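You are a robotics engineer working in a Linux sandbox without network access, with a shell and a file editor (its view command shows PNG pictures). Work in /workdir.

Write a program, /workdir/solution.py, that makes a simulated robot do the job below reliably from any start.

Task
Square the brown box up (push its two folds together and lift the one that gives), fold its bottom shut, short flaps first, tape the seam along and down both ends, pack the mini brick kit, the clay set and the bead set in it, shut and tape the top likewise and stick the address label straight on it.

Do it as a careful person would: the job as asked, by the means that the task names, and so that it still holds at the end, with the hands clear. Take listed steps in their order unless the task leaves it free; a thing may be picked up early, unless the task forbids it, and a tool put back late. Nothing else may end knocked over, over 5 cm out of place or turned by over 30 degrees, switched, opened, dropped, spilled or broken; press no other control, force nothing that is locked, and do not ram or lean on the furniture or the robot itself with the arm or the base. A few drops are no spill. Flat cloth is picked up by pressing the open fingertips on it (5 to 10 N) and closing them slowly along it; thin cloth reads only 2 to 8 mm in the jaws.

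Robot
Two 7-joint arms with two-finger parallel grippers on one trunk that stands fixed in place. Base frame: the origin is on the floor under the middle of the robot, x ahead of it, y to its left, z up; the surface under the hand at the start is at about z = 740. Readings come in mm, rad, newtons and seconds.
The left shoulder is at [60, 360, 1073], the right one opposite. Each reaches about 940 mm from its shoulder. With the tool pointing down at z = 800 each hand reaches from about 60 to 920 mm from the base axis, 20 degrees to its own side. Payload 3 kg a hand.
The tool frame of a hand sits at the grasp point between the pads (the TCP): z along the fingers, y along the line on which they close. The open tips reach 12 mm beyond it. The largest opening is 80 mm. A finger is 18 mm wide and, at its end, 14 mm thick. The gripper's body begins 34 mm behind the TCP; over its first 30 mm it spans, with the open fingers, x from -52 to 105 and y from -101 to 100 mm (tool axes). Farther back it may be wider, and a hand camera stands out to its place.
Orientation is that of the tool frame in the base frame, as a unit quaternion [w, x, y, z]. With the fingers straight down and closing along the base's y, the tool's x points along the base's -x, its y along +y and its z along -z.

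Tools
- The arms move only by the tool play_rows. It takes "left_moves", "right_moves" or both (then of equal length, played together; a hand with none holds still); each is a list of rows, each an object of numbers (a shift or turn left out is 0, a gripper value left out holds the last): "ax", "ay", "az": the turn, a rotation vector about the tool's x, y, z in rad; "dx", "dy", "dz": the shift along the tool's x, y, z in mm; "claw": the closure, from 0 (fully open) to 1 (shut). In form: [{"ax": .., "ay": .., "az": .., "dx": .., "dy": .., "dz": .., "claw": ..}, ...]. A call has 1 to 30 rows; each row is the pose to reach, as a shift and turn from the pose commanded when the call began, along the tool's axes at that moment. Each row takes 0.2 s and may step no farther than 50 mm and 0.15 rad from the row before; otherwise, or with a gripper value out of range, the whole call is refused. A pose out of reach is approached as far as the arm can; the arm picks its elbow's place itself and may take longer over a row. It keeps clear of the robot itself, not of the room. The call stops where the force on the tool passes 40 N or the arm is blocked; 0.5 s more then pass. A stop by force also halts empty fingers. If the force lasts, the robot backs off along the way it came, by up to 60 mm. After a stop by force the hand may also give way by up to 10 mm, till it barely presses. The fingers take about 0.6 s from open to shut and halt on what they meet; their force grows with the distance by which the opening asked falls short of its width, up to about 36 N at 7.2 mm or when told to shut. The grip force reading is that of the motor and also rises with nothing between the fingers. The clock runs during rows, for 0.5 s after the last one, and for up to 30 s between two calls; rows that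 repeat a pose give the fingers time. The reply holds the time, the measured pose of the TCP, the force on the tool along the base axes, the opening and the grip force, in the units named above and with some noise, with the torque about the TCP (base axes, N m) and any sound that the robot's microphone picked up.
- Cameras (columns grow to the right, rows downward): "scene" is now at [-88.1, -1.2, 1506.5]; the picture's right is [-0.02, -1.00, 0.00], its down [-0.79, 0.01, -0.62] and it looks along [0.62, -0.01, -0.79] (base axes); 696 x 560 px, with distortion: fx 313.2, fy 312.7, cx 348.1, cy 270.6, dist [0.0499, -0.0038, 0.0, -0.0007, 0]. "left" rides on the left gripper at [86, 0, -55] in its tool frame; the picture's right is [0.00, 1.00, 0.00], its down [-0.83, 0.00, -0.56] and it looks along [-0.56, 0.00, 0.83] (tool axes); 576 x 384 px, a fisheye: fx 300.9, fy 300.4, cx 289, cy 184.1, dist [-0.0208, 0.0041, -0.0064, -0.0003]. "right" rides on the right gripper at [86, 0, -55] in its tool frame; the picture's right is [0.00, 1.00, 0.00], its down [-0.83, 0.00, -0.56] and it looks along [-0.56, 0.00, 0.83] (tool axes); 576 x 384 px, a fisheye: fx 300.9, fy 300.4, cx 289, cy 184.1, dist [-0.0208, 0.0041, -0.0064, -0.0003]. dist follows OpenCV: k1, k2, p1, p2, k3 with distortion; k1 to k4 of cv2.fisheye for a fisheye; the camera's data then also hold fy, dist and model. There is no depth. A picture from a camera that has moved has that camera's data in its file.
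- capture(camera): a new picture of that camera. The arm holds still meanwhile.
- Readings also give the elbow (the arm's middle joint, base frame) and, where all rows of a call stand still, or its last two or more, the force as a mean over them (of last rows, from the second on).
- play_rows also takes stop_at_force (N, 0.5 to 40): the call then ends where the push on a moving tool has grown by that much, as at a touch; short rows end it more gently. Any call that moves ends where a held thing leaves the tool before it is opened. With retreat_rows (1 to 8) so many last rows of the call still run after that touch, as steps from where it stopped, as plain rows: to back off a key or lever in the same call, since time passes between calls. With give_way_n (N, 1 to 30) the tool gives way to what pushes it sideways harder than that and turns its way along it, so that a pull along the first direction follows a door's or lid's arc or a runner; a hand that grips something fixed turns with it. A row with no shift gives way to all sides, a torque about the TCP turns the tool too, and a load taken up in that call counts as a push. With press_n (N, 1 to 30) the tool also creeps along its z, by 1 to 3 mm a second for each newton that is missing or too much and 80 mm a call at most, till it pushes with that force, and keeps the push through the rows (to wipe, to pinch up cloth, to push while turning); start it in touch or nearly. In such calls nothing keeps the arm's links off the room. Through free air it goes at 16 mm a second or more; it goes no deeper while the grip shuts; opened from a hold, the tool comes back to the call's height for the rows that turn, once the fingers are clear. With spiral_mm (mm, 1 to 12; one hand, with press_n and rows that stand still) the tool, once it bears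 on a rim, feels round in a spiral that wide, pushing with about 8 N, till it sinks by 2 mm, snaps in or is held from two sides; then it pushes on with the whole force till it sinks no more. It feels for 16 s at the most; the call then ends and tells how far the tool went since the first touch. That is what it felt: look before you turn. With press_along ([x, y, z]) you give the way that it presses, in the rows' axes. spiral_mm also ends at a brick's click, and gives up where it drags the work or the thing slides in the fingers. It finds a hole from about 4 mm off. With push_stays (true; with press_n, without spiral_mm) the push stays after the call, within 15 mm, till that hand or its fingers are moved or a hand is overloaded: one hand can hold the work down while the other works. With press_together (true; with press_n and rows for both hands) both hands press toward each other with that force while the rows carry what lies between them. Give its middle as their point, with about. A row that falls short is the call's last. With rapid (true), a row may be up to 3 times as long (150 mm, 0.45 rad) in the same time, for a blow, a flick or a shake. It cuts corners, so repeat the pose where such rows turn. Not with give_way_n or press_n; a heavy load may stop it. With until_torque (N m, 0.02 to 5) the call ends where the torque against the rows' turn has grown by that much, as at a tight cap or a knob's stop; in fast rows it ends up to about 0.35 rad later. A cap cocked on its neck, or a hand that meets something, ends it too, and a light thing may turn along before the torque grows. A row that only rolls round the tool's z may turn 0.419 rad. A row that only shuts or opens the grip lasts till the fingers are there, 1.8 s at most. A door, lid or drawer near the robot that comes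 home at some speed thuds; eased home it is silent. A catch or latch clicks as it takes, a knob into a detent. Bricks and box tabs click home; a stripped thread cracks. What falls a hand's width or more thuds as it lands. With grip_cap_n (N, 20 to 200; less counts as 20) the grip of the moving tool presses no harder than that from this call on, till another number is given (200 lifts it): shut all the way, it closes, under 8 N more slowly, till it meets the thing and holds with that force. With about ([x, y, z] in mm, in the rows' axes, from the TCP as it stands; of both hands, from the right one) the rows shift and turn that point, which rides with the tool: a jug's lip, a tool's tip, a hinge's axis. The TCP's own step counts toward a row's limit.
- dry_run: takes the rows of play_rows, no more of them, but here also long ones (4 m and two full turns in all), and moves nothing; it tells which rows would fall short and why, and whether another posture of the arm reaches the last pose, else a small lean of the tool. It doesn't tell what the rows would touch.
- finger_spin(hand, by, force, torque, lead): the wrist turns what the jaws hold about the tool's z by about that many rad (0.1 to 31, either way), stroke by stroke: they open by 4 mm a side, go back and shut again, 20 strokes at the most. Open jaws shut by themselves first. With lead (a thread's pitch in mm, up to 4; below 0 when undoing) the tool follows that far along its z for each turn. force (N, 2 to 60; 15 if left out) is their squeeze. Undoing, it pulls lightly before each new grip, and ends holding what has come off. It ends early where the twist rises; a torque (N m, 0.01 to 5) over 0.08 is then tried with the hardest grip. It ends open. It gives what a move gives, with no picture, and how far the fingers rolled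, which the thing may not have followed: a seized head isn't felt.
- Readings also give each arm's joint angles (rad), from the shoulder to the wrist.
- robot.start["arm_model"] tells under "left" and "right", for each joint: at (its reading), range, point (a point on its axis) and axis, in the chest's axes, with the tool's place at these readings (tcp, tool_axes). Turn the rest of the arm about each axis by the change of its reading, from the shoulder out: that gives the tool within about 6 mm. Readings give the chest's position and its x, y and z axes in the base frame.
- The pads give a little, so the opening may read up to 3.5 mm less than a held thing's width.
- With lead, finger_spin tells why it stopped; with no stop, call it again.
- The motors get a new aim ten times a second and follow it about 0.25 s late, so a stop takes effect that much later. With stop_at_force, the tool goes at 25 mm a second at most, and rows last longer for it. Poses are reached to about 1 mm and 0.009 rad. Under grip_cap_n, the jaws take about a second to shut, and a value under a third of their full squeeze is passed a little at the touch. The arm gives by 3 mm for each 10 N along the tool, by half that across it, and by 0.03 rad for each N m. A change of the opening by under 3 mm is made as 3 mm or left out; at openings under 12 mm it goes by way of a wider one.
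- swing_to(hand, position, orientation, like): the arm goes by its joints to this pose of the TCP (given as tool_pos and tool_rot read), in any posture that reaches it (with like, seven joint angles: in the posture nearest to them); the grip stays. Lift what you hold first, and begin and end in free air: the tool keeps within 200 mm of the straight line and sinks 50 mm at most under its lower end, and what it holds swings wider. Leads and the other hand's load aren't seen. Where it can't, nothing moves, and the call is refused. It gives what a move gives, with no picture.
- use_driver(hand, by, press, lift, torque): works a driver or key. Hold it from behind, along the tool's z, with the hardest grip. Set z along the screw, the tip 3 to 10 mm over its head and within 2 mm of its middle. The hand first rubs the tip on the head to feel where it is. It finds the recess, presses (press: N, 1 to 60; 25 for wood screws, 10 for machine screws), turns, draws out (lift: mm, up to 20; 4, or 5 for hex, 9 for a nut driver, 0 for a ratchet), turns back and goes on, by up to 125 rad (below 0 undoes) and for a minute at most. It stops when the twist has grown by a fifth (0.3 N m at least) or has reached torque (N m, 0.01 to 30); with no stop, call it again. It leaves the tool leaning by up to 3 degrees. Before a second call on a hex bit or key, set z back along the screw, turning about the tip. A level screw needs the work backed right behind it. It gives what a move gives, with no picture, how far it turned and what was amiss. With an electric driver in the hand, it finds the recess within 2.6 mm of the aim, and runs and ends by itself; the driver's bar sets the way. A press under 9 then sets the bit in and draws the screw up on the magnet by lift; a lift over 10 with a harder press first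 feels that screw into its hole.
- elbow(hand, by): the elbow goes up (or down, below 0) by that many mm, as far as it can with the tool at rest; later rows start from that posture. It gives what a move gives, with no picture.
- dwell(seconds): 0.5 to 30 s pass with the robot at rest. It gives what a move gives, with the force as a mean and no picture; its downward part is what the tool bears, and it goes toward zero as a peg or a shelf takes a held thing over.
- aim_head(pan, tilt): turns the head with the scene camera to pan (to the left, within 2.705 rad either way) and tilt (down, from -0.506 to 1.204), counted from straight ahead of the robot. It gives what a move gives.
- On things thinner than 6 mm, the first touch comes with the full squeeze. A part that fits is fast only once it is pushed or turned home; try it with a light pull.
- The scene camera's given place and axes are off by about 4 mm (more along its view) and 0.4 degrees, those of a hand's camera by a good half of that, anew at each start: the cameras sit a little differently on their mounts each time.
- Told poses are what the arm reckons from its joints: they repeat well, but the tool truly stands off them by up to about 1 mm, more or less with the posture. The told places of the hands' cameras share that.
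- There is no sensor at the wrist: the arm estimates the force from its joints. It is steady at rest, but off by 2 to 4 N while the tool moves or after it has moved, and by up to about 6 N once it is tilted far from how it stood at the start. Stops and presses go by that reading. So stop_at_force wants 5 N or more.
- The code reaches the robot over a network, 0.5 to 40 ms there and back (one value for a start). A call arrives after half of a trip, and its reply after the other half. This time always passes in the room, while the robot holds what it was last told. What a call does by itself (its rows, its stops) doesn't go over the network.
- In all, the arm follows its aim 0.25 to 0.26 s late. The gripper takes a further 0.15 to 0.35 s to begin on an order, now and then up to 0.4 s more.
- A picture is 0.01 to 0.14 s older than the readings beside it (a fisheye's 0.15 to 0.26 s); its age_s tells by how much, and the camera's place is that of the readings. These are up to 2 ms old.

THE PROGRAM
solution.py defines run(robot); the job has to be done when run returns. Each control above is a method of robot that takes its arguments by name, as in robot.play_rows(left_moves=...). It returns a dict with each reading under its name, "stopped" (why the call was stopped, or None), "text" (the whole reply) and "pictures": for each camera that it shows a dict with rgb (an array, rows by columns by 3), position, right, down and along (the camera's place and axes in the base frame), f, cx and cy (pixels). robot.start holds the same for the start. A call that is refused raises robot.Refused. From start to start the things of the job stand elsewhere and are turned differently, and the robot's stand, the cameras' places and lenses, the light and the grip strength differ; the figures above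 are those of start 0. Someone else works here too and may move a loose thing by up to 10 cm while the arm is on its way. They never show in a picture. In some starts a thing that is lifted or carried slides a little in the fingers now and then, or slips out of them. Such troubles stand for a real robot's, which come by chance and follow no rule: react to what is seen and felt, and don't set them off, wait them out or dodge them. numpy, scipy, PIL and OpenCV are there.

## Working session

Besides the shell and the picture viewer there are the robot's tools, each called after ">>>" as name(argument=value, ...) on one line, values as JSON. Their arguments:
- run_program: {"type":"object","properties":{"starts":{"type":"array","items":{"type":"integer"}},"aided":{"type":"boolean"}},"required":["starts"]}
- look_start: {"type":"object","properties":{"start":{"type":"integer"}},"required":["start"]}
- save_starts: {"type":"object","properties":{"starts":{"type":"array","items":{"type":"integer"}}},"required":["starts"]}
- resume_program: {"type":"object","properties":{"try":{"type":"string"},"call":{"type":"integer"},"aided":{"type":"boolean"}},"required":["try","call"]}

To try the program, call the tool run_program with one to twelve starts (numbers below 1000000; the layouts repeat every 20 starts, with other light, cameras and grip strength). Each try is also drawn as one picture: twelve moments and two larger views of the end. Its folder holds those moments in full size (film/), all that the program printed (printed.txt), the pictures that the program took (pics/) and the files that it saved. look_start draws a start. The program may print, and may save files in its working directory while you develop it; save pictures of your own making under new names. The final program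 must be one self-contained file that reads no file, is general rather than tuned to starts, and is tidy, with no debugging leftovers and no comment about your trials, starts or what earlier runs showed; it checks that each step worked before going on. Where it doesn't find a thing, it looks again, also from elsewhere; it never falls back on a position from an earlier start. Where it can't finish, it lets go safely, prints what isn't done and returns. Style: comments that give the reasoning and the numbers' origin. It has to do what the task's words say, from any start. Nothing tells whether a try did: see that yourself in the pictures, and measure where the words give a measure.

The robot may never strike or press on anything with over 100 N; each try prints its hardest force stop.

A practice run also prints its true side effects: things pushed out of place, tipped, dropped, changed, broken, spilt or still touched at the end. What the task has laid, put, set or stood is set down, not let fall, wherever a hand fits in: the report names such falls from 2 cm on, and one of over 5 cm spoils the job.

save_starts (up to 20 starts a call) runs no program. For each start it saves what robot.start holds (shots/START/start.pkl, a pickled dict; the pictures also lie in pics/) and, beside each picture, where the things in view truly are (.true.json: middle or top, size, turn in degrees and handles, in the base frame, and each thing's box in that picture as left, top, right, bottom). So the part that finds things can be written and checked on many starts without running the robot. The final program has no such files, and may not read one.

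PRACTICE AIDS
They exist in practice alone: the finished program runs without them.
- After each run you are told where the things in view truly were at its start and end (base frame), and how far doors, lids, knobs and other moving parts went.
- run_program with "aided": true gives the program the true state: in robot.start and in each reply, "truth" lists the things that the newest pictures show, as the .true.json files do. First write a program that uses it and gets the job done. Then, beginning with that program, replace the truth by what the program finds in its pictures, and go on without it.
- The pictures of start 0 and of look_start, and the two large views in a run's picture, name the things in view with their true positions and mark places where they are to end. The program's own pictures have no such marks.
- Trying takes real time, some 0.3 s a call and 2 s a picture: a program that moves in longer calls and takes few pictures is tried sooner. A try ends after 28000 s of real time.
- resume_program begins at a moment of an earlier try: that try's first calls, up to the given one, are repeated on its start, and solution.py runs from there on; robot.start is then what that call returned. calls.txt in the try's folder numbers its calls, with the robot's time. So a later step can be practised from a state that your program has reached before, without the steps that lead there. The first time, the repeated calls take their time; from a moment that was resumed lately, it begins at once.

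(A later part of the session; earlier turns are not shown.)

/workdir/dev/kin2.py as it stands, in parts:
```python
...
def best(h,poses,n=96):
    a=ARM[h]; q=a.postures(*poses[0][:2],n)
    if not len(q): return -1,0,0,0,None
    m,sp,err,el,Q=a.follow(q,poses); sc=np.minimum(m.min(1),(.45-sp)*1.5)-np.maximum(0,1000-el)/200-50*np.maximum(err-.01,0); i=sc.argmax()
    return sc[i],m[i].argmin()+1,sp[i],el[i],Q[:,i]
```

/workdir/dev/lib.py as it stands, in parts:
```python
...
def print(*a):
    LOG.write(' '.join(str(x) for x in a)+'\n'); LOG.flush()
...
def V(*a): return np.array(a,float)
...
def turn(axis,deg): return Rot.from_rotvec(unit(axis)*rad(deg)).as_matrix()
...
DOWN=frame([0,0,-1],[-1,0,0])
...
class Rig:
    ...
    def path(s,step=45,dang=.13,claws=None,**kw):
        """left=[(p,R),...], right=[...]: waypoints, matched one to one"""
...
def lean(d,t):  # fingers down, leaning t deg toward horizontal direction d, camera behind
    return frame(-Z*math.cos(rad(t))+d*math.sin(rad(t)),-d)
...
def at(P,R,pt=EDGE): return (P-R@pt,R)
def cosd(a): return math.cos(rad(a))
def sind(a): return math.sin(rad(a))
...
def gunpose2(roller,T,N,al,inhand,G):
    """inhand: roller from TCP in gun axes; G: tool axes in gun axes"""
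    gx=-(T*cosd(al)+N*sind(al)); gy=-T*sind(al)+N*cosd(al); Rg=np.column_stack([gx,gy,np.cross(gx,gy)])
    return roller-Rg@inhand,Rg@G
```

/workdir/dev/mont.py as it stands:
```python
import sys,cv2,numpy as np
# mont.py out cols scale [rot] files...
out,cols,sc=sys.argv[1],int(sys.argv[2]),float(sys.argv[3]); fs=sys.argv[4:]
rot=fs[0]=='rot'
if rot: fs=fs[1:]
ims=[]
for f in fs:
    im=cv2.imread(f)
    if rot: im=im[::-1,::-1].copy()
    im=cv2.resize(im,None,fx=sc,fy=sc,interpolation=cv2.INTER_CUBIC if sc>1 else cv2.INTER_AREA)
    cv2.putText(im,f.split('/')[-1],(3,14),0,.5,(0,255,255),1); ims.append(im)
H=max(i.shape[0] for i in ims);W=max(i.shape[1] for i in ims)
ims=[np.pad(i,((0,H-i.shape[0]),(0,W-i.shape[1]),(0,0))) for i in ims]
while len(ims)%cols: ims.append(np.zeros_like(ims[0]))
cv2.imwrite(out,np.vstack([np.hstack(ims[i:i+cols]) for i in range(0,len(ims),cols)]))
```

```bash
cd /workdir; cat > /tmp/k.py <<'E'
import sys; sys.path.insert(0,'/workdir/dev')
from kin2 import *
from multiprocessing import Pool
GRS={'0':DOWN,'15':DOWN@turn(Y,-15)}
def segd(P,a,b):
    t=np.clip(((P-a)@(b-a))/((b-a)@(b-a)),0,1); return np.linalg.norm(P-a-t[:,None]*(b-a),axis=1)
def phases(c,yaw):
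    t=V(cosd(yaw),sind(yaw),0); n=np.cross(Z,t); out={}
    tl=t if t[1]>0 else -t; nl=n if n[1]>0 else -n
    def two(name,f):
        r=[]
        for h,s in(('left',1),('right',-1)): r.append(max(best(h,p,48)[0] for p in f(s)))
        out[name]=r
    for nm,z in(('d',876),('u',793)):
        C=V(*c,z)
        two('SF'+nm,lambda s:[[(C+s*tl*a+Z*b,lean(k*n,0)) for a,b in((200,190),(185,114),(140,60),(150,30))] for k in(1,-1)])
        pts=((110,170),(92,110),(42,52)) if nm=='d' else((185,120),(185,35),(130,105),(92,110),(42,52))
        two('LF'+nm,lambda s:[[at(C+s*nl*a+Z*b,lean(-s*nl,15)) for a,b in pts]])
        for a1 in(45,-45):
            two(f'Q{a1}'+nm,lambda s:[[at(C+s*tl*(123+g)+Z*b,turn(tl,a)@lean(-s*tl,42)) for g,b,a in((0,1000-z,0),(0,1000-z,a1),(0,25,a1),(40,120,a1))]])
        r=[]
        for GR in GRS.values():
            P=lambda a,b,al:gunpose2(C+t*a+Z*(b+53),t,Z,al,V(186.5,-33.5,-4),GR)
            r.append(best('right',[P(-160,-50,95),P(-133,10,95),P(0,10,70),P(133,10,42),P(133,-55,40),P(175,-55,55),P(175,40,55)],64)[0])
        out['T'+nm]=r
    return out
def job(a):
    o=phases(a[1],a[0]); return f'{a[0]} {a[1]} '+' '.join(k+':'+'/'.join(f'{max(x,-.09)*100:2.0f}' for x in v) for k,v in o.items())
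if __name__=='__main__':
    for o in Pool(2).map(job,[(y,c) for y in(235,242,250,258) for c in((420,-150),(420,-280),(460,-210),(500,-160),(500,-280))]): print(o)
E
time OMP_NUM_THREADS=1 python3 /tmp/k.py
```

```text
235 (420, -150) SFd:62/ 8 LFd:59/61 Q45d:56/-9 Q-45d:50/-9 Td:54/51 SFu:62/ 2 LFu:44/60 Q45u:56/-9 Q-45u:43/-9 Tu:54/50
235 (420, -280) SFd:63/ 7 LFd:60/57 Q45d:50/-9 Q-45d:47/-9 Td:56/53 SFu:63/ 3 LFu:58/54 Q45u:46/-9 Q-45u:37/-9 Tu:57/54
235 (460, -210) SFd:62/18 LFd:59/61 Q45d:51/ 3 Q-45d:54/-9 Td:54/51 SFu:63/12 LFu:57/60 Q45u:50/ 3 Q-45u:47/-9 Tu:53/51
235 (500, -160) SFd:63/32 LFd:59/61 Q45d:41/12 Q-45d:54/-9 Td:47/42 SFu:63/25 LFu:57/59 Q45u:38/12 Q-45u:47/-9 Tu:45/44
235 (500, -280) SFd:62/30 LFd:60/60 Q45d:-9/21 Q-45d:53/ 2 Td:52/49 SFu:62/26 LFu:57/58 Q45u:-9/21 Q-45u:48/ 0 Tu:52/50
242 (420, -150) SFd:61/14 LFd:59/61 Q45d:56/-9 Q-45d:34/-9 Td:54/52 SFu:61/ 7 LFu:48/60 Q45u:56/-9 Q-45u:22/-9 Tu:54/52
242 (420, -280) SFd:63/12 LFd:61/60 Q45d:56/11 Q-45d:48/-9 Td:56/54 SFu:63/10 LFu:59/56 Q45u:56/11 Q-45u:40/-9 Tu:57/55
242 (460, -210) SFd:63/23 LFd:60/60 Q45d:56/13 Q-45d:43/-9 Td:54/51 SFu:63/18 LFu:59/59 Q45u:56/13 Q-45u:29/-9 Tu:54/52
242 (500, -160) SFd:63/36 LFd:59/60 Q45d:55/21 Q-45d:52/ 3 Td:45/38 SFu:63/30 LFu:54/58 Q45u:55/21 Q-45u:42/-9 Tu:-9/42
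242 (500, -280) SFd:62/36 LFd:61/59 Q45d:13/32 Q-45d:50/ 4 Td:53/50 SFu:62/33 LFu:58/57 Q45u:-9/32 Q-45u:47/ 8 Tu:52/51
250 (420, -150) SFd:61/19 LFd:60/60 Q45d:56/ 8 Q-45d:23/-9 Td:55/52 SFu:61/14 LFu:55/59 Q45u:56/ 8 Q-45u:17/-9 Tu:55/53
250 (420, -280) SFd:62/18 LFd:62/60 Q45d:56/21 Q-45d:47/-9 Td:51/55 SFu:62/17 LFu:60/58 Q45u:56/21 Q-45u:32/-9 Tu:57/56
250 (460, -210) SFd:62/28 LFd:60/60 Q45d:56/25 Q-45d:37/-9 Td:55/52 SFu:62/24 LFu:59/58 Q45u:56/25 Q-45u:29/-7 Tu:55/53
250 (500, -160) SFd:62/42 LFd:60/59 Q45d:56/32 Q-45d:35/ 3 Td:-9/-9 SFu:62/37 LFu:58/57 Q45u:56/32 Q-45u:26/ 0 Tu:-9/38
250 (500, -280) SFd:63/42 LFd:61/59 Q45d:55/43 Q-45d:48/12 Td:43/51 SFu:61/40 LFu:58/57 Q45u:55/43 Q-45u:45/ 5 Tu:52/53
258 (420, -150) SFd:60/24 LFd:60/60 Q45d:56/21 Q-45d: 7/-9 Td:56/53 SFu:60/21 LFu:59/58 Q45u:56/21 Q-45u:11/-9 Tu:55/53
258 (420, -280) SFd:61/24 LFd:61/59 Q45d:57/33 Q-45d:33/ 0 Td:51/55 SFu:61/24 LFu:61/58 Q45u:57/33 Q-45u:16/-9 Tu:56/56
258 (460, -210) SFd:61/34 LFd:61/59 Q45d:56/37 Q-45d:42/ 3 Td:48/54 SFu:61/32 LFu:60/57 Q45u:56/37 Q-45u:26/ 5 Tu:55/54
258 (500, -160) SFd:61/47 LFd:60/59 Q45d:56/44 Q-45d:33/19 Td:-9/-9 SFu:61/44 LFu:59/56 Q45u:56/44 Q-45u:26/14 Tu:-9/-9
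258 (500, -280) SFd:63/48 LFd:62/58 Q45d:56/51 Q-45d:46/20 Td:38/52 SFu:61/48 LFu:60/56 Q45u:56/51 Q-45u:32/20 Tu:50/55
real	0m6.548s
user	0m11.346s
sys	0m0.106s
```

```bash
cd /workdir && ls && ls dev runs && cat dev/lib.py && cat dev/mk.sh
```

```text
dev
log.txt
m.png
m2.png
pics
runs
shots
solution.py
start0
dev:
base0.py
crop.py
e1.py
e10.py
e11.py
e2.py
e3.py
e4.py
e5.py
e6.py
e7.py
e8.py
e9.py
kin.py
kin2.py
lay.py
lib.py
mk.sh
mont.py
show.sh
tools.py

runs:
002_start1
003_start7
004_start7
005_start7
006_start7
007_start7
008_start7
009_start7
010_start7
011_start7
012_start7
013_start7
014_start7
015_start7
016_start7
017_start7
018_start7
019_start7
import math, time
import numpy as np, cv2
from scipy.spatial.transform import Rotation as Rot
LOG=open('log.txt','w')
def print(*a):
    LOG.write(' '.join(str(x) for x in a)+'\n'); LOG.flush()
np.set_printoptions(suppress=True,precision=1,linewidth=200)
rad=math.radians
X,Y,Z=np.eye(3)
def V(*a): return np.array(a,float)
def unit(v):
    v=np.asarray(v,float); return v/np.linalg.norm(v)
def q2R(q): return Rot.from_quat([q[1],q[2],q[3],q[0]]).as_matrix()
def R2q(R):
    q=Rot.from_matrix(R).as_quat(); return [float(q[3]),float(q[0]),float(q[1]),float(q[2])]
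def frame(z,x):
    z=unit(z); x=np.asarray(x,float); x=unit(x-z*(x@z)); return np.column_stack([x,np.cross(z,x),z])
def turn(axis,deg): return Rot.from_rotvec(unit(axis)*rad(deg)).as_matrix()
def rotvec(R): return Rot.from_matrix(R).as_rotvec()
DOWN=frame([0,0,-1],[-1,0,0])
CAMP=np.array([86,0,-55.]); CAMR=np.column_stack([[0,1,0],unit([-.8269,0,-.5624]),unit([-.5624,0,.8269])])
def lookpose(eye,target,camside):
    eye=np.array(eye,float); along=unit(np.array(target,float)-eye); down=-np.asarray(camside,float); down=unit(down-along*(down@along))
    C=np.column_stack([np.cross(down,along),down,along]); R=C@CAMR.T
    return eye-R@CAMP,R
def project(pic,P):
    P=np.asarray(P,float); d=P-np.array(pic['position']); x,y,z=d@np.array(pic['right']),d@np.array(pic['down']),d@np.array(pic['along'])
    k=pic['dist']
    if pic['model']=='fisheye':
        r=np.hypot(x,y)+1e-9; t=np.arctan2(r,z); t2=t*t; s=t*(1+t2*(k[0]+t2*(k[1]+t2*(k[2]+t2*k[3]))))/r; u,v=x*s,y*s
    else:
        z=np.maximum(z,1e-3); x,y=x/z,y/z; r2=x*x+y*y; s=1+r2*(k[0]+r2*(k[1]+r2*k[4]))
        u=x*s+2*k[2]*x*y+k[3]*(r2+2*x*x); v=y*s+k[2]*(r2+2*y*y)+2*k[3]*x*y
    return np.stack([pic['f']*u+pic['cx'],pic['fy']*v+pic['cy']],-1)
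def rays(pic,uv):
    uv=np.asarray(uv,float).reshape(-1,2); k=np.array(pic['dist'],float)
    if pic['model']=='fisheye':
        u=(uv[:,0]-pic['cx'])/pic['f']; v=(uv[:,1]-pic['cy'])/pic['fy']; r=np.hypot(u,v)+1e-9; t=r.copy()
        for _ in range(8):
            t2=t*t; t=r/(1+t2*(k[0]+t2*(k[1]+t2*(k[2]+t2*k[3]))))
        d=np.stack([u/r*np.sin(t),v/r*np.sin(t),np.cos(t)],-1)
    else:
        K=np.array([[pic['f'],0,pic['cx']],[0,pic['fy'],pic['cy']],[0,0,1]]); n=cv2.undistortPoints(uv[:,None],K,k)[:,0]
        d=np.c_[n,np.ones(len(n))]; d/=np.linalg.norm(d,axis=1)[:,None]
    return d@np.array([pic['right'],pic['down'],pic['along']])
def between(a,b,step,dang):
    (p0,R0),(p1,R1)=a[:2],b[:2]; w=rotvec(R0.T@R1)
    n=max(1,math.ceil(np.linalg.norm(p1-p0)/step-1e-6),math.ceil(np.linalg.norm(w)/dang-1e-6))
    return n,w
class Rig:
    def __init__(s,robot):
        s.r=robot; s.last=robot.start; s.cmd={h:s.pose(h) for h in('left','right')}; s.T={}; s.note(robot.start); s.calls=0
    def note(s,r):
        for t in r.get('truth',[]) or []: s.T[t['name']]=t
    def pose(s,h): return np.array(s.last[h+'_tool_pos']),q2R(s.last[h+'_tool_rot'])
    def force(s,h): return np.array(s.last[h+'_ft_force'])
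    def width(s,h): return s.last[h+'_grip_width']
    def path(s,step=45,dang=.13,claws=None,**kw):
        """left=[(p,R),...], right=[...]: waypoints, matched one to one"""
        ways={h:[(np.array(w[0],float),w[1])+tuple(w[2:]) for w in kw.pop(h)] for h in('left','right') if h in kw}
        rows={h:[] for h in ways}; at={h:s.cmd[h] for h in ways}
        for i in range(len(next(iter(ways.values())))):
            seg={h:between(at[h],ways[h][i],step,dang) for h in ways}; n=max(v[0] for v in seg.values())
            for h in ways:
                w=ways[h][i]
                for j in range(1,n+1):
                    f=j/n; rows[h].append((at[h][0]+(w[0]-at[h][0])*f,at[h][1]@Rot.from_rotvec(seg[h][1]*f).as_matrix(),w[2] if len(w)>2 else None))
                at[h]=w
        N=len(next(iter(rows.values())))
        for i in range(0,N,30):
            args={}
            for h in rows:
                p0,R0=s.cmd[h]; L=[]
                for p,R,c in rows[h][i:i+30]:
                    row=dict(zip(('dx','dy','dz','ax','ay','az'),map(float,np.r_[R0.T@(p-p0),rotvec(R0.T@R)])))
                    if c is not None: row['claw']=float(c)
                    L.append(row)
                args[h+'_moves']=L
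            s.last=s.r.play_rows(**args,**kw); s.note(s.last); s.calls+=1
            odd=s.last['stopped'] or 'press_n' in kw or 'give_way_n' in kw
            for h in rows:
                s.cmd[h]=rows[h][i:i+30][-1][:2]; p,R=s.pose(h)
                if odd or np.linalg.norm(p-s.cmd[h][0])>14 or np.linalg.norm(rotvec(R.T@s.cmd[h][1]))>.12:
                    if not odd: print('   SHORT',h,p-s.cmd[h][0],np.linalg.norm(rotvec(R.T@s.cmd[h][1])),s.last[h+'_joint angles'])
                    s.cmd[h]=(p,R)
            ex=[l for l in s.last['text'].split('\n') if not l.startswith(('clock','left_','right_','chest','head','left joints','right joints','truth'))]
            ex=[l[:110] for l in ex if not l.startswith('stops so far')]
            if ex: print('   #',s.calls,ex)
            if s.last['stopped']: break
        return s.last['stopped']
    def go(s,h,p=None,R=None,claw=None,**kw):
        p=s.cmd[h][0] if p is None else p; R=s.cmd[h][1] if R is None else R
        return s.path(**{h:[(p,R,claw)]},**kw)
    def by(s,h,d,**kw): return s.go(h,s.cmd[h][0]+d,**kw)
    def grip(s,h,claw,**kw): return s.path(**{h:[s.cmd[h]+(claw,)]*2},**kw)
    def swing(s,h,p,R,**kw):
        try:
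            s.last=s.r.swing_to(hand=h,position=[float(x) for x in p],orientation=R2q(R),**kw); s.note(s.last); s.cmd[h]=(np.array(p,float),R); s.calls+=1; return True
        except s.r.Refused as e: print('refused',e); return False
    def dwell(s,t): s.last=s.r.dwell(seconds=t); s.note(s.last); s.calls+=1
    def cap(s,c):
        r=s.r.capture(camera=c); s.note(r); s.calls+=1; return r['pictures'][c]
    def say(s,tag=''):
        o=f"[{s.calls}] t={s.last['clock']} {tag}"
        for h in('left','right'):
            p,R=s.pose(h); o+=f" | {h[0]} p{p.round().astype(int)} F{s.force(h)} w{s.width(h)}"
        print(o)
        b=s.T.get('brown box')
        if b: print('      box',b['centre'],b['yaw'],b['tilt'],' '.join(f"{''.join(w[0] for w in n.split()[2:])}={t['now']:.0f}" for n,t in sorted(s.T.items()) if 'now' in t))
def lean(d,t):  # fingers down, leaning t deg toward horizontal direction d, camera behind
    return frame(-Z*math.cos(rad(t))+d*math.sin(rad(t)),-d)
EDGE=V(-9,0,12)
def at(P,R,pt=EDGE): return (P-R@pt,R)
def cosd(a): return math.cos(rad(a))
def sind(a): return math.sin(rad(a))
def torque(g,h): return np.array(g.last[h+'_wrist_torque'])
def gunpose(roller,T,N,al,inhand):
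    gx=-(T*cosd(al)+N*sind(al)); gy=-T*sind(al)+N*cosd(al); gz=np.cross(gx,gy)
    R=np.column_stack([-gx,gy,-gz]); return roller-R@inhand,R
def boxframe(g):
    T=g.T; c=lambda n:V(*T[n]['centre'])
    f,b,l,r=c('brown box'),c('brown box back wall'),c('brown box left wall'),c('brown box right wall')
    u=unit(l-r); w=unit(b-f-u*((b-f)@u)); return (l+r)/2,u,np.cross(u,w),w
def quarter(g,mid,u,dest,dest_u,sign=1,start=-45,beta=42,lift=260,half=123.5,claw=.62):
    """clamp the end walls at mid, turn by sign*90 about u, bring mid to dest"""
    def hands(m,u,ang,gap):
        Rr=turn(u,ang); return {h:at(m+s*u*(half+gap),Rr@lean(-s*u,90-beta)) for h,s in(('left',1),('right',-1))}
    def run(L,**kw): return g.path(left=[x['left']+(claw,) for x in L],right=[x['right']+(claw,) for x in L],**kw)
    a0=start*sign; a1=a0+90*sign
    hi=max(g.cmd['left'][0][2],g.cmd['right'][0][2],mid[2]+150)
    run([hands(V(mid[0],mid[1],hi),u,a0,45),hands(mid+Z*30,u,a0,25)]); run([hands(mid,u,a0,6)],step=15); g.dwell(.5)
    f0=(g.force('left')-g.force('right'))@u/2; gap=6
    while gap>-12:
        gap-=2 ; run([hands(mid,u,a0,gap)]); f=(g.force('left')-g.force('right'))@u/2-f0
        if f>8: break
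    g.say(f'clamped gap {gap} f {f:.1f}')
    up=V(mid[0],mid[1],740+lift); up2=V(dest[0],dest[1],740+lift)
    run([hands(up,u,a0,gap)],step=20); g.say('lifted')
    run([hands(up+(up2-up)*t,unit(u+(dest_u-u)*t),a0+(a1-a0)*t,gap) for t in np.linspace(0,1,16)[1:]],dang=.14); g.say('turned'); g.cap('scene')
    run([hands(dest+Z*15,dest_u,a1,gap)],step=20); f0=(g.force('left')+g.force('right'))[2]
    for z in np.arange(6,-8,-2.):
        run([hands(dest+Z*z,dest_u,a1,gap)],step=3); f=(g.force('left')+g.force('right'))[2]-f0
        if f>7: break
    g.say(f'down {z} {f:.1f}')
    run([hands(dest+Z*(z+1),dest_u,a1,3),hands(dest+Z*(z+1),dest_u,a1,20)],step=4); run([hands(dest+Z*150,dest_u,0,70)]); g.say('free')
def joints(g): print('      q',*(np.array2string(V(*g.last[h+'_joint angles']),precision=2) for h in('left','right')))
def gunpose2(roller,T,N,al,inhand,G):
    """inhand: roller from TCP in gun axes; G: tool axes in gun axes"""
    gx=-(T*cosd(al)+N*sind(al)); gy=-T*sind(al)+N*cosd(al); Rg=np.column_stack([gx,gy,np.cross(gx,gy)])
    return roller-Rg@inhand,Rg@G
#!/bin/bash
cd /workdir; cat dev/lib.py "$@" > solution.py; date +%T
```

```bash
cd /workdir && cat dev/kin2.py && cat dev/tools.py && cat dev/lay.py && cat dev/show.sh
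```

```text
import pickle,sys
sys.path.insert(0,'/workdir/dev')
from lib import *
from builtins import print
S=pickle.load(open('/workdir/shots/7/start.pkl','rb'))
def skew(a): return np.cross(np.eye(3),a)
class Arm:
    def __init__(s,h,start=S):
        m=start['arm_model'][h]; C=np.array(start['chest axes']).T; c=np.array(start['chest position'])
        s.q0=np.array(m['at']); s.lo,s.hi=np.array(m['range']).T; s.P=np.array(m['point'])@C.T+c; s.A=np.array([unit(a) for a in m['axis']])@C.T
        s.tcp=C@m['tcp']+c; s.R0=C@np.array(m['tool_axes']).T; s.K=np.array([skew(a) for a in s.A]); s.K2=s.K@s.K
    def fk(s,q):
        d=(q-s.q0)[...,None,None]; r=np.eye(3)+np.sin(d)*s.K+(1-np.cos(d))*s.K2
        R=r[:,0]; P=[np.broadcast_to(s.P[0],(len(q),3))]; A=[R@s.A[0]]
        for i in range(1,7):
            P.append(P[-1]+R@(s.P[i]-s.P[i-1])); A.append(R@s.A[i]); R=R@r[:,i]
        return P[-1]+R@(s.tcp-s.P[6]),R@s.R0,np.stack(P,1),np.stack(A,1)
    def step(s,q,p,R,damp=1e-4,cap=.5):
        pp,RR,P,A=s.fk(q); e=np.c_[(p-pp)/1000,Rot.from_matrix(R@RR.transpose(0,2,1)).as_rotvec()]
        Jt=np.concatenate([np.cross(A,pp[:,None]-P)/1000,A],2)
        d=(Jt@np.linalg.solve(Jt.transpose(0,2,1)@Jt+damp*np.eye(6),e[...,None]))[...,0]
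        d*=np.minimum(1,cap/(np.abs(d).max(1,keepdims=True)+1e-9))
        return np.clip(q+d,s.lo,s.hi),np.abs(e).max(1),P
    def postures(s,p,R,n=96):
        q=s.lo+(s.hi-s.lo)*np.random.default_rng(0).uniform(.1,.9,(n,7))
        for i in range(30): q,e,P=s.step(q,p,R,1e-2 if i<20 else 1e-5)
        return q[e<1e-3]
    def follow(s,q,poses):
        m=np.full(q.shape,9.); sp=np.zeros(len(q)); err=sp.copy(); el=sp+9999; Q=[]
        for p,R in dense(poses,25,.08):
            q0=q; q,_,_=s.step(q,p,R); q,e,P=s.step(q,p,R)
            m=np.minimum(m,np.minimum(q-s.lo,s.hi-q)); sp=np.maximum(sp,np.abs(q-q0).max(1)); err=np.maximum(err,e); el=np.minimum(el,P[:,3,2]); Q.append(q)
        return m,sp,err,el,np.array(Q)
def dense(poses,step=40,dang=.15):
    out=[poses[0][:2]]
    for a,b in zip(poses,poses[1:]):
        n,w=between(a,b,step,dang)
        out+=[(a[0]+(b[0]-a[0])*j/n,a[1]@Rot.from_rotvec(w*j/n).as_matrix()) for j in range(1,n+1)]
    return out
ARM={h:Arm(h) for h in('left','right')}
def best(h,poses,n=96):
    a=ARM[h]; q=a.postures(*poses[0][:2],n)
    if not len(q): return -1,0,0,0,None
    m,sp,err,el,Q=a.follow(q,poses); sc=np.minimum(m.min(1),(.45-sp)*1.5)-np.maximum(0,1000-el)/200-50*np.maximum(err-.01,0); i=sc.argmax()
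    return sc[i],m[i].argmin()+1,sp[i],el[i],Q[:,i]
import sys,json,glob,os
sys.path.insert(0,'/workdir/dev')
from lib import *
from builtins import print
def load(f):
    f=f[:-4] if f.endswith('.png') else f
    p=json.load(open(f+'.json')); p['rgb']=cv2.imread(f+'.png')[...,::-1].copy()
    for k in('position','right','down','along','dist'): p[k]=np.array(p[k],float)
    return p
def lastrun(): return sorted(glob.glob('/workdir/runs/*'))[-1]
def ortho(pic,O,U,W,ur,wr,res=.5,grid=10,gain=1.):
    u=np.arange(ur[0],ur[1],res); w=np.arange(wr[1],wr[0],-res)
    P=O+u[None,:,None]*U+w[:,None,None]*W; uv=project(pic,P).astype(np.float32)
    im=cv2.remap(pic['rgb'][...,::-1].copy(),uv[...,0],uv[...,1],cv2.INTER_CUBIC)
    im=np.clip(255*(im/255.)**(1/gain),0,255).astype(np.uint8)
    if grid:
        o=im.copy()
        for a in range(int(np.ceil(ur[0]/grid))*grid,int(ur[1]),grid):
            x=int(round((a-ur[0])/res)); cv2.line(o,(x,0),(x,im.shape[0]),(255,255,0),1)
            if a%(2*grid)==0: cv2.putText(im,str(a),(x+1,10),0,.35,(0,255,255)); cv2.putText(o,str(a),(x+1,10),0,.35,(0,255,255))
        for a in range(int(np.ceil(wr[0]/grid))*grid,int(wr[1]),grid):
            y=int(round((wr[1]-a)/res)); cv2.line(o,(0,y),(im.shape[1],y),(255,255,0),1)
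            if a%(2*grid)==0: cv2.putText(im,str(a),(0,y-1),0,.35,(0,255,255)); cv2.putText(o,str(a),(0,y-1),0,.35,(0,255,255))
        im=cv2.addWeighted(im,.8,o,.2,0)
    return im
def tile(ims,cols):
    H=max(i.shape[0] for i in ims);W=max(i.shape[1] for i in ims)
    ims=[np.pad(i,((0,H-i.shape[0]+2),(0,W-i.shape[1]+2),(0,0))) for i in ims]
    while len(ims)%cols: ims.append(np.zeros_like(ims[0]))
    return np.vstack([np.hstack(ims[i:i+cols]) for i in range(0,len(ims),cols)])
import json,glob,numpy as np,cv2
def things(n):
    T={}
    for f in glob.glob(f'/workdir/shots/{n}/pics/*.true.json'):
        for t in json.load(open(f))['things']: T[t['name']]=t
    return T
def rect(c,l,w,yaw):
    a=np.radians(yaw); u=np.array([np.cos(a),np.sin(a)]); v=np.array([-u[1],u[0]]); c=np.array(c[:2])
    return np.array([c+s*l/2*u+t*w/2*v for s,t in((1,1),(1,-1),(-1,-1),(-1,1))])
if __name__=='__main__':
    ims=[]; k=.235
    for n in range(20):
        T=things(n); im=np.full((int(850*k),int(1300*k),3),255,np.uint8)
        px=lambda P:np.c_[(500-P[:,1])*k,(1000-P[:,0])*k].astype(np.int32)
        for x in range(200,1000,100): cv2.polylines(im,[px(np.array([[x,500],[x,-800]]))],0,(225,225,225))
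        for y in range(-800,500,100): cv2.polylines(im,[px(np.array([[0,y],[1000,y]]))],0,(225,225,225) if y else (150,150,150))
        for name,col in(('mini brick kit',(0,160,0)),('clay set',(255,120,0)),('bead set',(200,0,160)),('label feeder',(0,0,0)),('box leaflet',(120,120,120)),('red tape gun',(0,0,255))):
            if name not in T: continue
            t=T[name]; 
            if 'gun' in name:
                a=np.radians(t['yaw']); R=np.array([[np.cos(a),-np.sin(a)],[np.sin(a),np.cos(a)]]); c=np.array(t['centre'][:2])
                cv2.fillPoly(im,[px(rect(c+R@[-90,-17],125,20,t['yaw']))],col); cv2.circle(im,tuple(px((c+R@[34,7.5])[None])[0].tolist()),int(55*k),(0,140,255),-1); cv2.circle(im,tuple(px((c+R@[141,-50])[None])[0].tolist()),3,(0,0,0),-1)
            else: cv2.fillPoly(im,[px(rect(t['centre'],*t['size'][:2],t['yaw']))],col)
        b=T['brown box']; a=np.radians(b['yaw']); c=np.array(b['centre'][:2])+85*np.array([np.cos(a),np.sin(a)])
        cv2.polylines(im,[px(rect(c,410,274,b['yaw']))],1,(30,90,150),2); cv2.putText(im,str(n),(3,14),0,.5,(0,0,0)); cv2.rectangle(im,(0,0),(im.shape[1]-1,im.shape[0]-1),(0,0,0))
        ims.append(im)
    cv2.imwrite('/workdir/m.png',np.vstack([np.hstack(ims[i:i+5]) for i in range(0,20,5)]))
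#!/bin/bash
# show.sh [scale] [cols]: log and montage of the last run
cd /workdir; date +%T; D=$(ls -d runs/* | tail -1); echo $D; cat $D/log.txt $D/*/log.txt 2>/dev/null | cut -c1-230; tail -5 $D/printed.txt
F=$(ls $D/pics/*.png | grep -v /000_); [ -n "$F" ] && python3 dev/mont.py m.png ${2:-3} ${1:-0.8} $F
```

```bash
cd /workdir && for i in 5 6 7 8 9 10 11; do echo "=== e$i"; cat dev/e$i.py; done; echo; echo "=== run011"; diff <(cat dev/lib.py) runs/011_start7/solution.py | grep '^>' | cut -c3-
```

```text
=== e5
def run(robot):
    g=Rig(robot)
    def say(t): g.say(t); print('      tq',np.array2string(torque(g,'right'),precision=2),g.last['right_finger_force'],g.T.get('red tape gun',{}).get('centre'))
    IH=V(-186.5,-33.5,0)
    for al,y in((38,-400),(90,-340),(122,-280)):
        P=lambda x,z:gunpose(V(x,y,z),-X,Z,al,IH)
        g.path(right=[P(560,800)]); g.path(right=[P(560,772)],step=10); f0=g.force('right'); z=772
        while z>735:
            z-=4; g.path(right=[P(560,z)]); 
            if g.force('right')[2]-f0[2]>15: break
        g.dwell(1); say(f'pressed {z}')
        g.path(right=[P(450,z)],step=6); say('110')
        g.path(right=[P(430,z+60)],step=8); say('lifted'); g.cap('scene')
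=== e6
def run(robot):
    g=Rig(robot); g.cap('scene'); g.say()
    c,u,v,w=boxframe(g); print(c,u,v,w)
    g.by('right',V(0,-60,60))
    quarter(g,c+w*45-v*20+u*-2.7,u,V(470+45,-190,740+157),Y)
    g.cap('scene'); g.say()
    print(g.last['left_joint angles'],g.last['right_joint angles'])
=== e7
def run(robot):
    g=Rig(robot); g.cap('scene'); g.say()
    c,u,v,w=boxframe(g); print(c,u,v,w)
    hz=c[2]+47
    def tips(a,b): # inward, up of the inner finger's outer edge
        return {h:(V(c[0],c[1],hz+b+12)+s*Y*(123.5-a+54),DOWN,0) for h,s in(('left',1),('right',-1))}
    def run(L,**kw): return g.path(left=[tips(*x)['left'] for x in L],right=[tips(*x)['right'] for x in L],**kw)
    run([(-20,130),(-8,55)]); g.dwell(.5); g.say('ready'); print(g.last['left_joint angles'],g.last['right_joint angles'])
    for P in((8,54),(22,46),(33,30),(37,12),(37,0)):
        run([P],step=5); g.dwell(.5); g.say(f'{P}')
    run([(30,70)],step=10); g.dwell(1); g.say('released from 90'); g.cap('scene')
    run([(37,0)],step=10)
    for P in((35,-12),(33,-24),(30,-30),(26,-33),(22,-35)):
        run([P],step=5); g.dwell(.5); g.say(f'{P}')
        if g.force('left')[2]>20: break
    run([(30,0),(30,70)],step=10); g.dwell(1); g.say('released'); g.cap('scene')
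    run([(-20,130)]); g.dwell(10); g.say('later')
=== e8
def run(robot):
    g=Rig(robot); g.cap('scene'); g.say()
    c,u,v,w=boxframe(g); print(c,u,v,w); hz=c[2]+51
    def tip(s,a,b,t=20): return at(c+s*w*(88.5-a)+Z*(51+b),lean(-s*w,t))+(0.2,)
    def run(L,**kw): return g.path(left=[tip(1,*x) for x in L],right=[tip(-1,*x) for x in L],**kw)
    g.go('left',V(520,-50,1100),turn(Z,-90)@DOWN)
    run([(-25,130),(-6,60)]); g.dwell(.5); g.say('ready'); joints(g)
    for P in((10,57),(28,46),(42,25),(46,8),(46,1)):
        run([P],step=5); g.say(f'{P}')
    g.cap('scene')
    run([(44,20),(20,55),(-20,130)],step=10); g.say('released')
    c,u,v,w=boxframe(g)
    RL=lean(-u,0)
    G=V(479,-596,769); Rg=turn(Z,10); W=lambda x,y,z:G+Rg@V(x,y,z); GR=DOWN@turn(Z,180)@turn(Y,30)
    g.path(left=[(c+u*70+Z*190,RL,0)],right=[(V(420,-480,1050),turn(Z,90)@DOWN,.4)])
    g.go('left',c+u*70+Z*110,step=20);g.say(); g.go('left',c+u*70+Z*70,step=6); g.say()
    for i in range(8):
        g.by('left',V(0,0,-2)); g.say()
        if g.force('left')[2]>26: break
    g.path(right=[(W(-90,-17,140),Rg@GR,.4)])
    g.path(right=[(W(-65,-17,40),Rg@GR,.4),(W(-45,-17,6),Rg@GR,.4)],step=15); g.say('at handle'); joints(g)
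    g.grip('right',1); g.by('right',V(0,0,150),step=15); g.say('lift'); g.cap('scene')
    IH=V(186.5,-33.5,-6)
    P=lambda a,b,al:gunpose2(c+u*a+Z*(52.75+b),u,Z,al,IH,GR)
    g.path(right=[P(-170,-50,115)]); g.say('poised'); joints(g); g.cap('scene'); g.cap('left'); g.cap('right')
=== e9
def run(robot):
    g=Rig(robot); c=V(478.5,-175.5,876); u=Y
    G=V(479,-596,769); Rg=turn(Z,10); W=lambda x,y,z:G+Rg@V(x,y,z); GR=DOWN@turn(Z,180)@turn(Y,30)
    g.swing('right',W(-90,-17,140),Rg@GR,like=[-.4,.2,-.2,2.45,1.6,.4,.6]); joints(g)
    g.path(right=[(W(-65,-17,40),Rg@GR,.4),(W(-45,-17,6),Rg@GR,.4)],step=15); g.say('at handle'); joints(g)
    g.grip('right',1); g.by('right',V(0,0,200),step=15); g.say('lift')
    IH=V(186.5,-33.5,-6)
    P=lambda a,b,al:gunpose2(c+u*a+Z*(52.75+b),u,Z,al,IH,GR)
    g.path(right=[P(-170,-50,120)]); g.say('poised'); joints(g); g.cap('scene')
    def say(t):
        print(t,'F',g.force('right')-f0,'L',g.force('left'),'tq',np.array2string(torque(g,'right'),precision=2),'w',g.width('right'),'err',g.pose('right')[0]-g.cmd['right'][0])
    g.path(right=[P(-145,-50,120)],step=10); f0=g.force('right'); a=-145
    while a<-120:
        a+=2; g.path(right=[P(a,-50,120)]); say(a)
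        if (g.force('right')-f0)[1]<-6: break
    g.cap('scene')
    for b in(-40,-25,-10,0):
        g.path(right=[P(a,b,120)],step=5); say(f'b {b}')
    g.cap('scene')
    r=-123.5-a
    for t in(30,60,90):
        g.path(right=[P(-123.5-r*cosd(t),r*sind(t),120)],step=5); say(f'corner {t}')
    for a in(-100,-70,-40):
        g.path(right=[P(a,r,115)],step=8); say(f'a {a}')
    g.cap('scene'); joints(g); g.say()
=== e10
def run(robot):
    g=Rig(robot); c=V(478.5,-175.5,876); u=Y; GR=DOWN@turn(Z,180)@turn(Y,30)
    IH=V(186.5,-33.5,-6); f0=V(0,-1.6,-5)
    P=lambda a,b,al:gunpose2(c+u*a+Z*(52.75+b),u,Z,al,IH,GR)
    def say(t):
        print(t,'F',g.force('right')-f0,'L',g.force('left'),'tq',np.array2string(torque(g,'right'),precision=2),'w',g.width('right'),'err',g.pose('right')[0]-g.cmd['right'][0])
    for t in(30,60,90):
        g.path(right=[P(-123.5-9*cosd(t),11*sind(t),120-t/4)],step=5); say(f'corner {t}')
    b=11
    def roll(a,al):
        nonlocal b
        g.path(right=[P(a,b,al)],step=8); say(f'a {a} b {b:.1f}'); b+=np.clip(((g.force('right')-f0)[2]-7)*.3,-2,2)
    roll(-110,90); roll(-80,90); roll(-50,95)
    g.by('left',V(0,30,30),step=10)
    p,R=lookpose(V(560,170,900),c+u*123+Z*20,-X)
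    g.path(left=[(V(520,100,1050),g.cmd['left'][1])]); g.cap('scene'); g.say()
    g.path(left=[(V(560,330,1000),lean(-Y,20))])
    roll(0,75); roll(50,60); roll(90,50); roll(118,45); g.cap('scene'); g.say(); joints(g)
    for t in(20,45,70,90):
        g.path(right=[P(123.5+11*sind(t),b*cosd(t),40-t/9)],step=5); say(f'corner {t}')
    for b in(-15,-35,-55):
        g.path(right=[P(133,b,30)],step=5); say(f'b {b}')
    g.cap('scene'); g.cap('left'); g.say()
    for al in(40,48,55,62,70):
        g.path(right=[P(136,-56,al)],step=8); say(f'al {al}')
    g.path(right=[P(150,-70,70)],step=5); say('pull'); g.cap('scene'); g.say()
=== e11
def run(robot):
    g=Rig(robot); g.cap('scene')
    c,u,v,w=boxframe(g); hz=c[2]+47
    def say(t):
        T=g.T; print(t,'L',g.force('left'),'R',g.force('right'),T['brown box']['centre'],' '.join(f"{k[0]}={T[f'brown box {k} bottom flap']['now']:.0f}" for k in('back','front','left','right')),T['brown box left wall']['now'])
    def tip(s,a,b,t,e=-9): return at(c+s*w*(86.75-a)+Z*(51+b),lean(-s*w,t),V(e,0,12))+(0.3,)
    def run(L,**kw): return g.path(left=[tip(1,*x) for x in L],right=[tip(-1,*x) for x in L],**kw)
    g.path(left=[(V(480,-50,1080),turn(Z,-90)@DOWN)],right=[(V(430,-330,1080),DOWN)])
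    run([(10,110,0,9),(6,48,0,9)]); say('in')
    for ph in(20,45,70,90,110,130,145):
        run([(-46*sind(ph)+2*cosd(ph),46*cosd(ph)+2*sind(ph),0,9)],step=6); say(f'out {ph}')
        if g.force('right')[2]>22: break
    run([(-30,0,0,9),(-25,60,0,9)],step=10); g.dwell(1); say('released'); g.cap('scene')
    run([(-120,70,15),(-110,-10,15)],step=20); say('outside')
    for ph in(-85,-65,-45,-25,0,25,45):
        r=np.interp(ph,[-85,0],[72,60])
        run([(r*sind(ph)-2,r*cosd(ph),15)],step=8); say(f'back {ph}')
        if ph in(25,): run([(-40,60,15)],step=10); say('   rest'); break
    run([(-30,100,0)])
    g.path(left=[(V(480,-30,1080),turn(Z,-90)@DOWN)],right=[(V(430,-330,1080),DOWN)])
    c,u,v,w=boxframe(g)
    def tips(a,b): return {h:(V(c[0],c[1],hz+b+12)+s*Y*(123.5-a+54),DOWN,0) for h,s in(('left',1),('right',-1))}
    def run2(L,**kw): return g.path(left=[tips(*x)['left'] for x in L],right=[tips(*x)['right'] for x in L],**kw)
    run2([(-20,130),(-8,55)]); run2([(8,54),(22,46),(33,30),(37,12),(37,0),(35,-15)],step=8); say('short')
    run2([(37,0),(37,50)],step=10); say('rest')
    run2([(37,0),(35,-15)],step=10); g.dwell(25); say('held')
    run2([(37,0),(37,50)],step=10); say('rest'); g.cap('scene'); g.dwell(5); say('later')

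=== run011
def run(robot):
    g=Rig(robot); g.say('start'); U=Y
    RR=lean(U,0)
    g.go('right',V(468,-286,905),RR,step=5); g.say()
    g.go('right',V(468,-287,884),RR,step=5); g.say()
    for i in range(10):
        g.by('right',V(0,0,-2)); 
        if g.force('right')[2]>10: break
    g.say('palm')
    g.path(left=[(g.cmd['left'][0]+V(0,25,30),g.cmd['left'][1]),(V(430,120,1050),lean(-U,0))]); g.say('left away')
    c=V(*g.T['brown box']['centre']); O=V(468,c[1],740); B=lambda u,v,w:O+u*U+v*X+w*Z
    def arc(th,dr=0):
        F=B(-120-(170+dr)*cosd(th)-2,0,3.5+(170+dr)*sind(th)); ph=min(th-90,48)
        d=min(49/cosd(ph)-11*math.tan(rad(ph)),57-43*math.tan(rad(ph)))
        return at(F,lean(U,-ph),V(-9,0,12-d))
    print(arc(90)[0],g.cmd['right'][0]); dr=g.cmd['right'][0][2]-arc(90)[0][2]
    for t in range(95,146,5):
        g.path(right=[arc(t,dr)],step=5); g.say(f'th {t}')
        f=np.linalg.norm(g.force('right')); dr+=np.clip((f-12)*.25,-3,3)
        if g.last['stopped']: break
    g.cap('scene')
    g.by('right',V(0,-30,40),step=5); g.say(); g.by('right',V(0,-100,80),step=10); g.dwell(2); g.say('free'); g.cap('scene')
```

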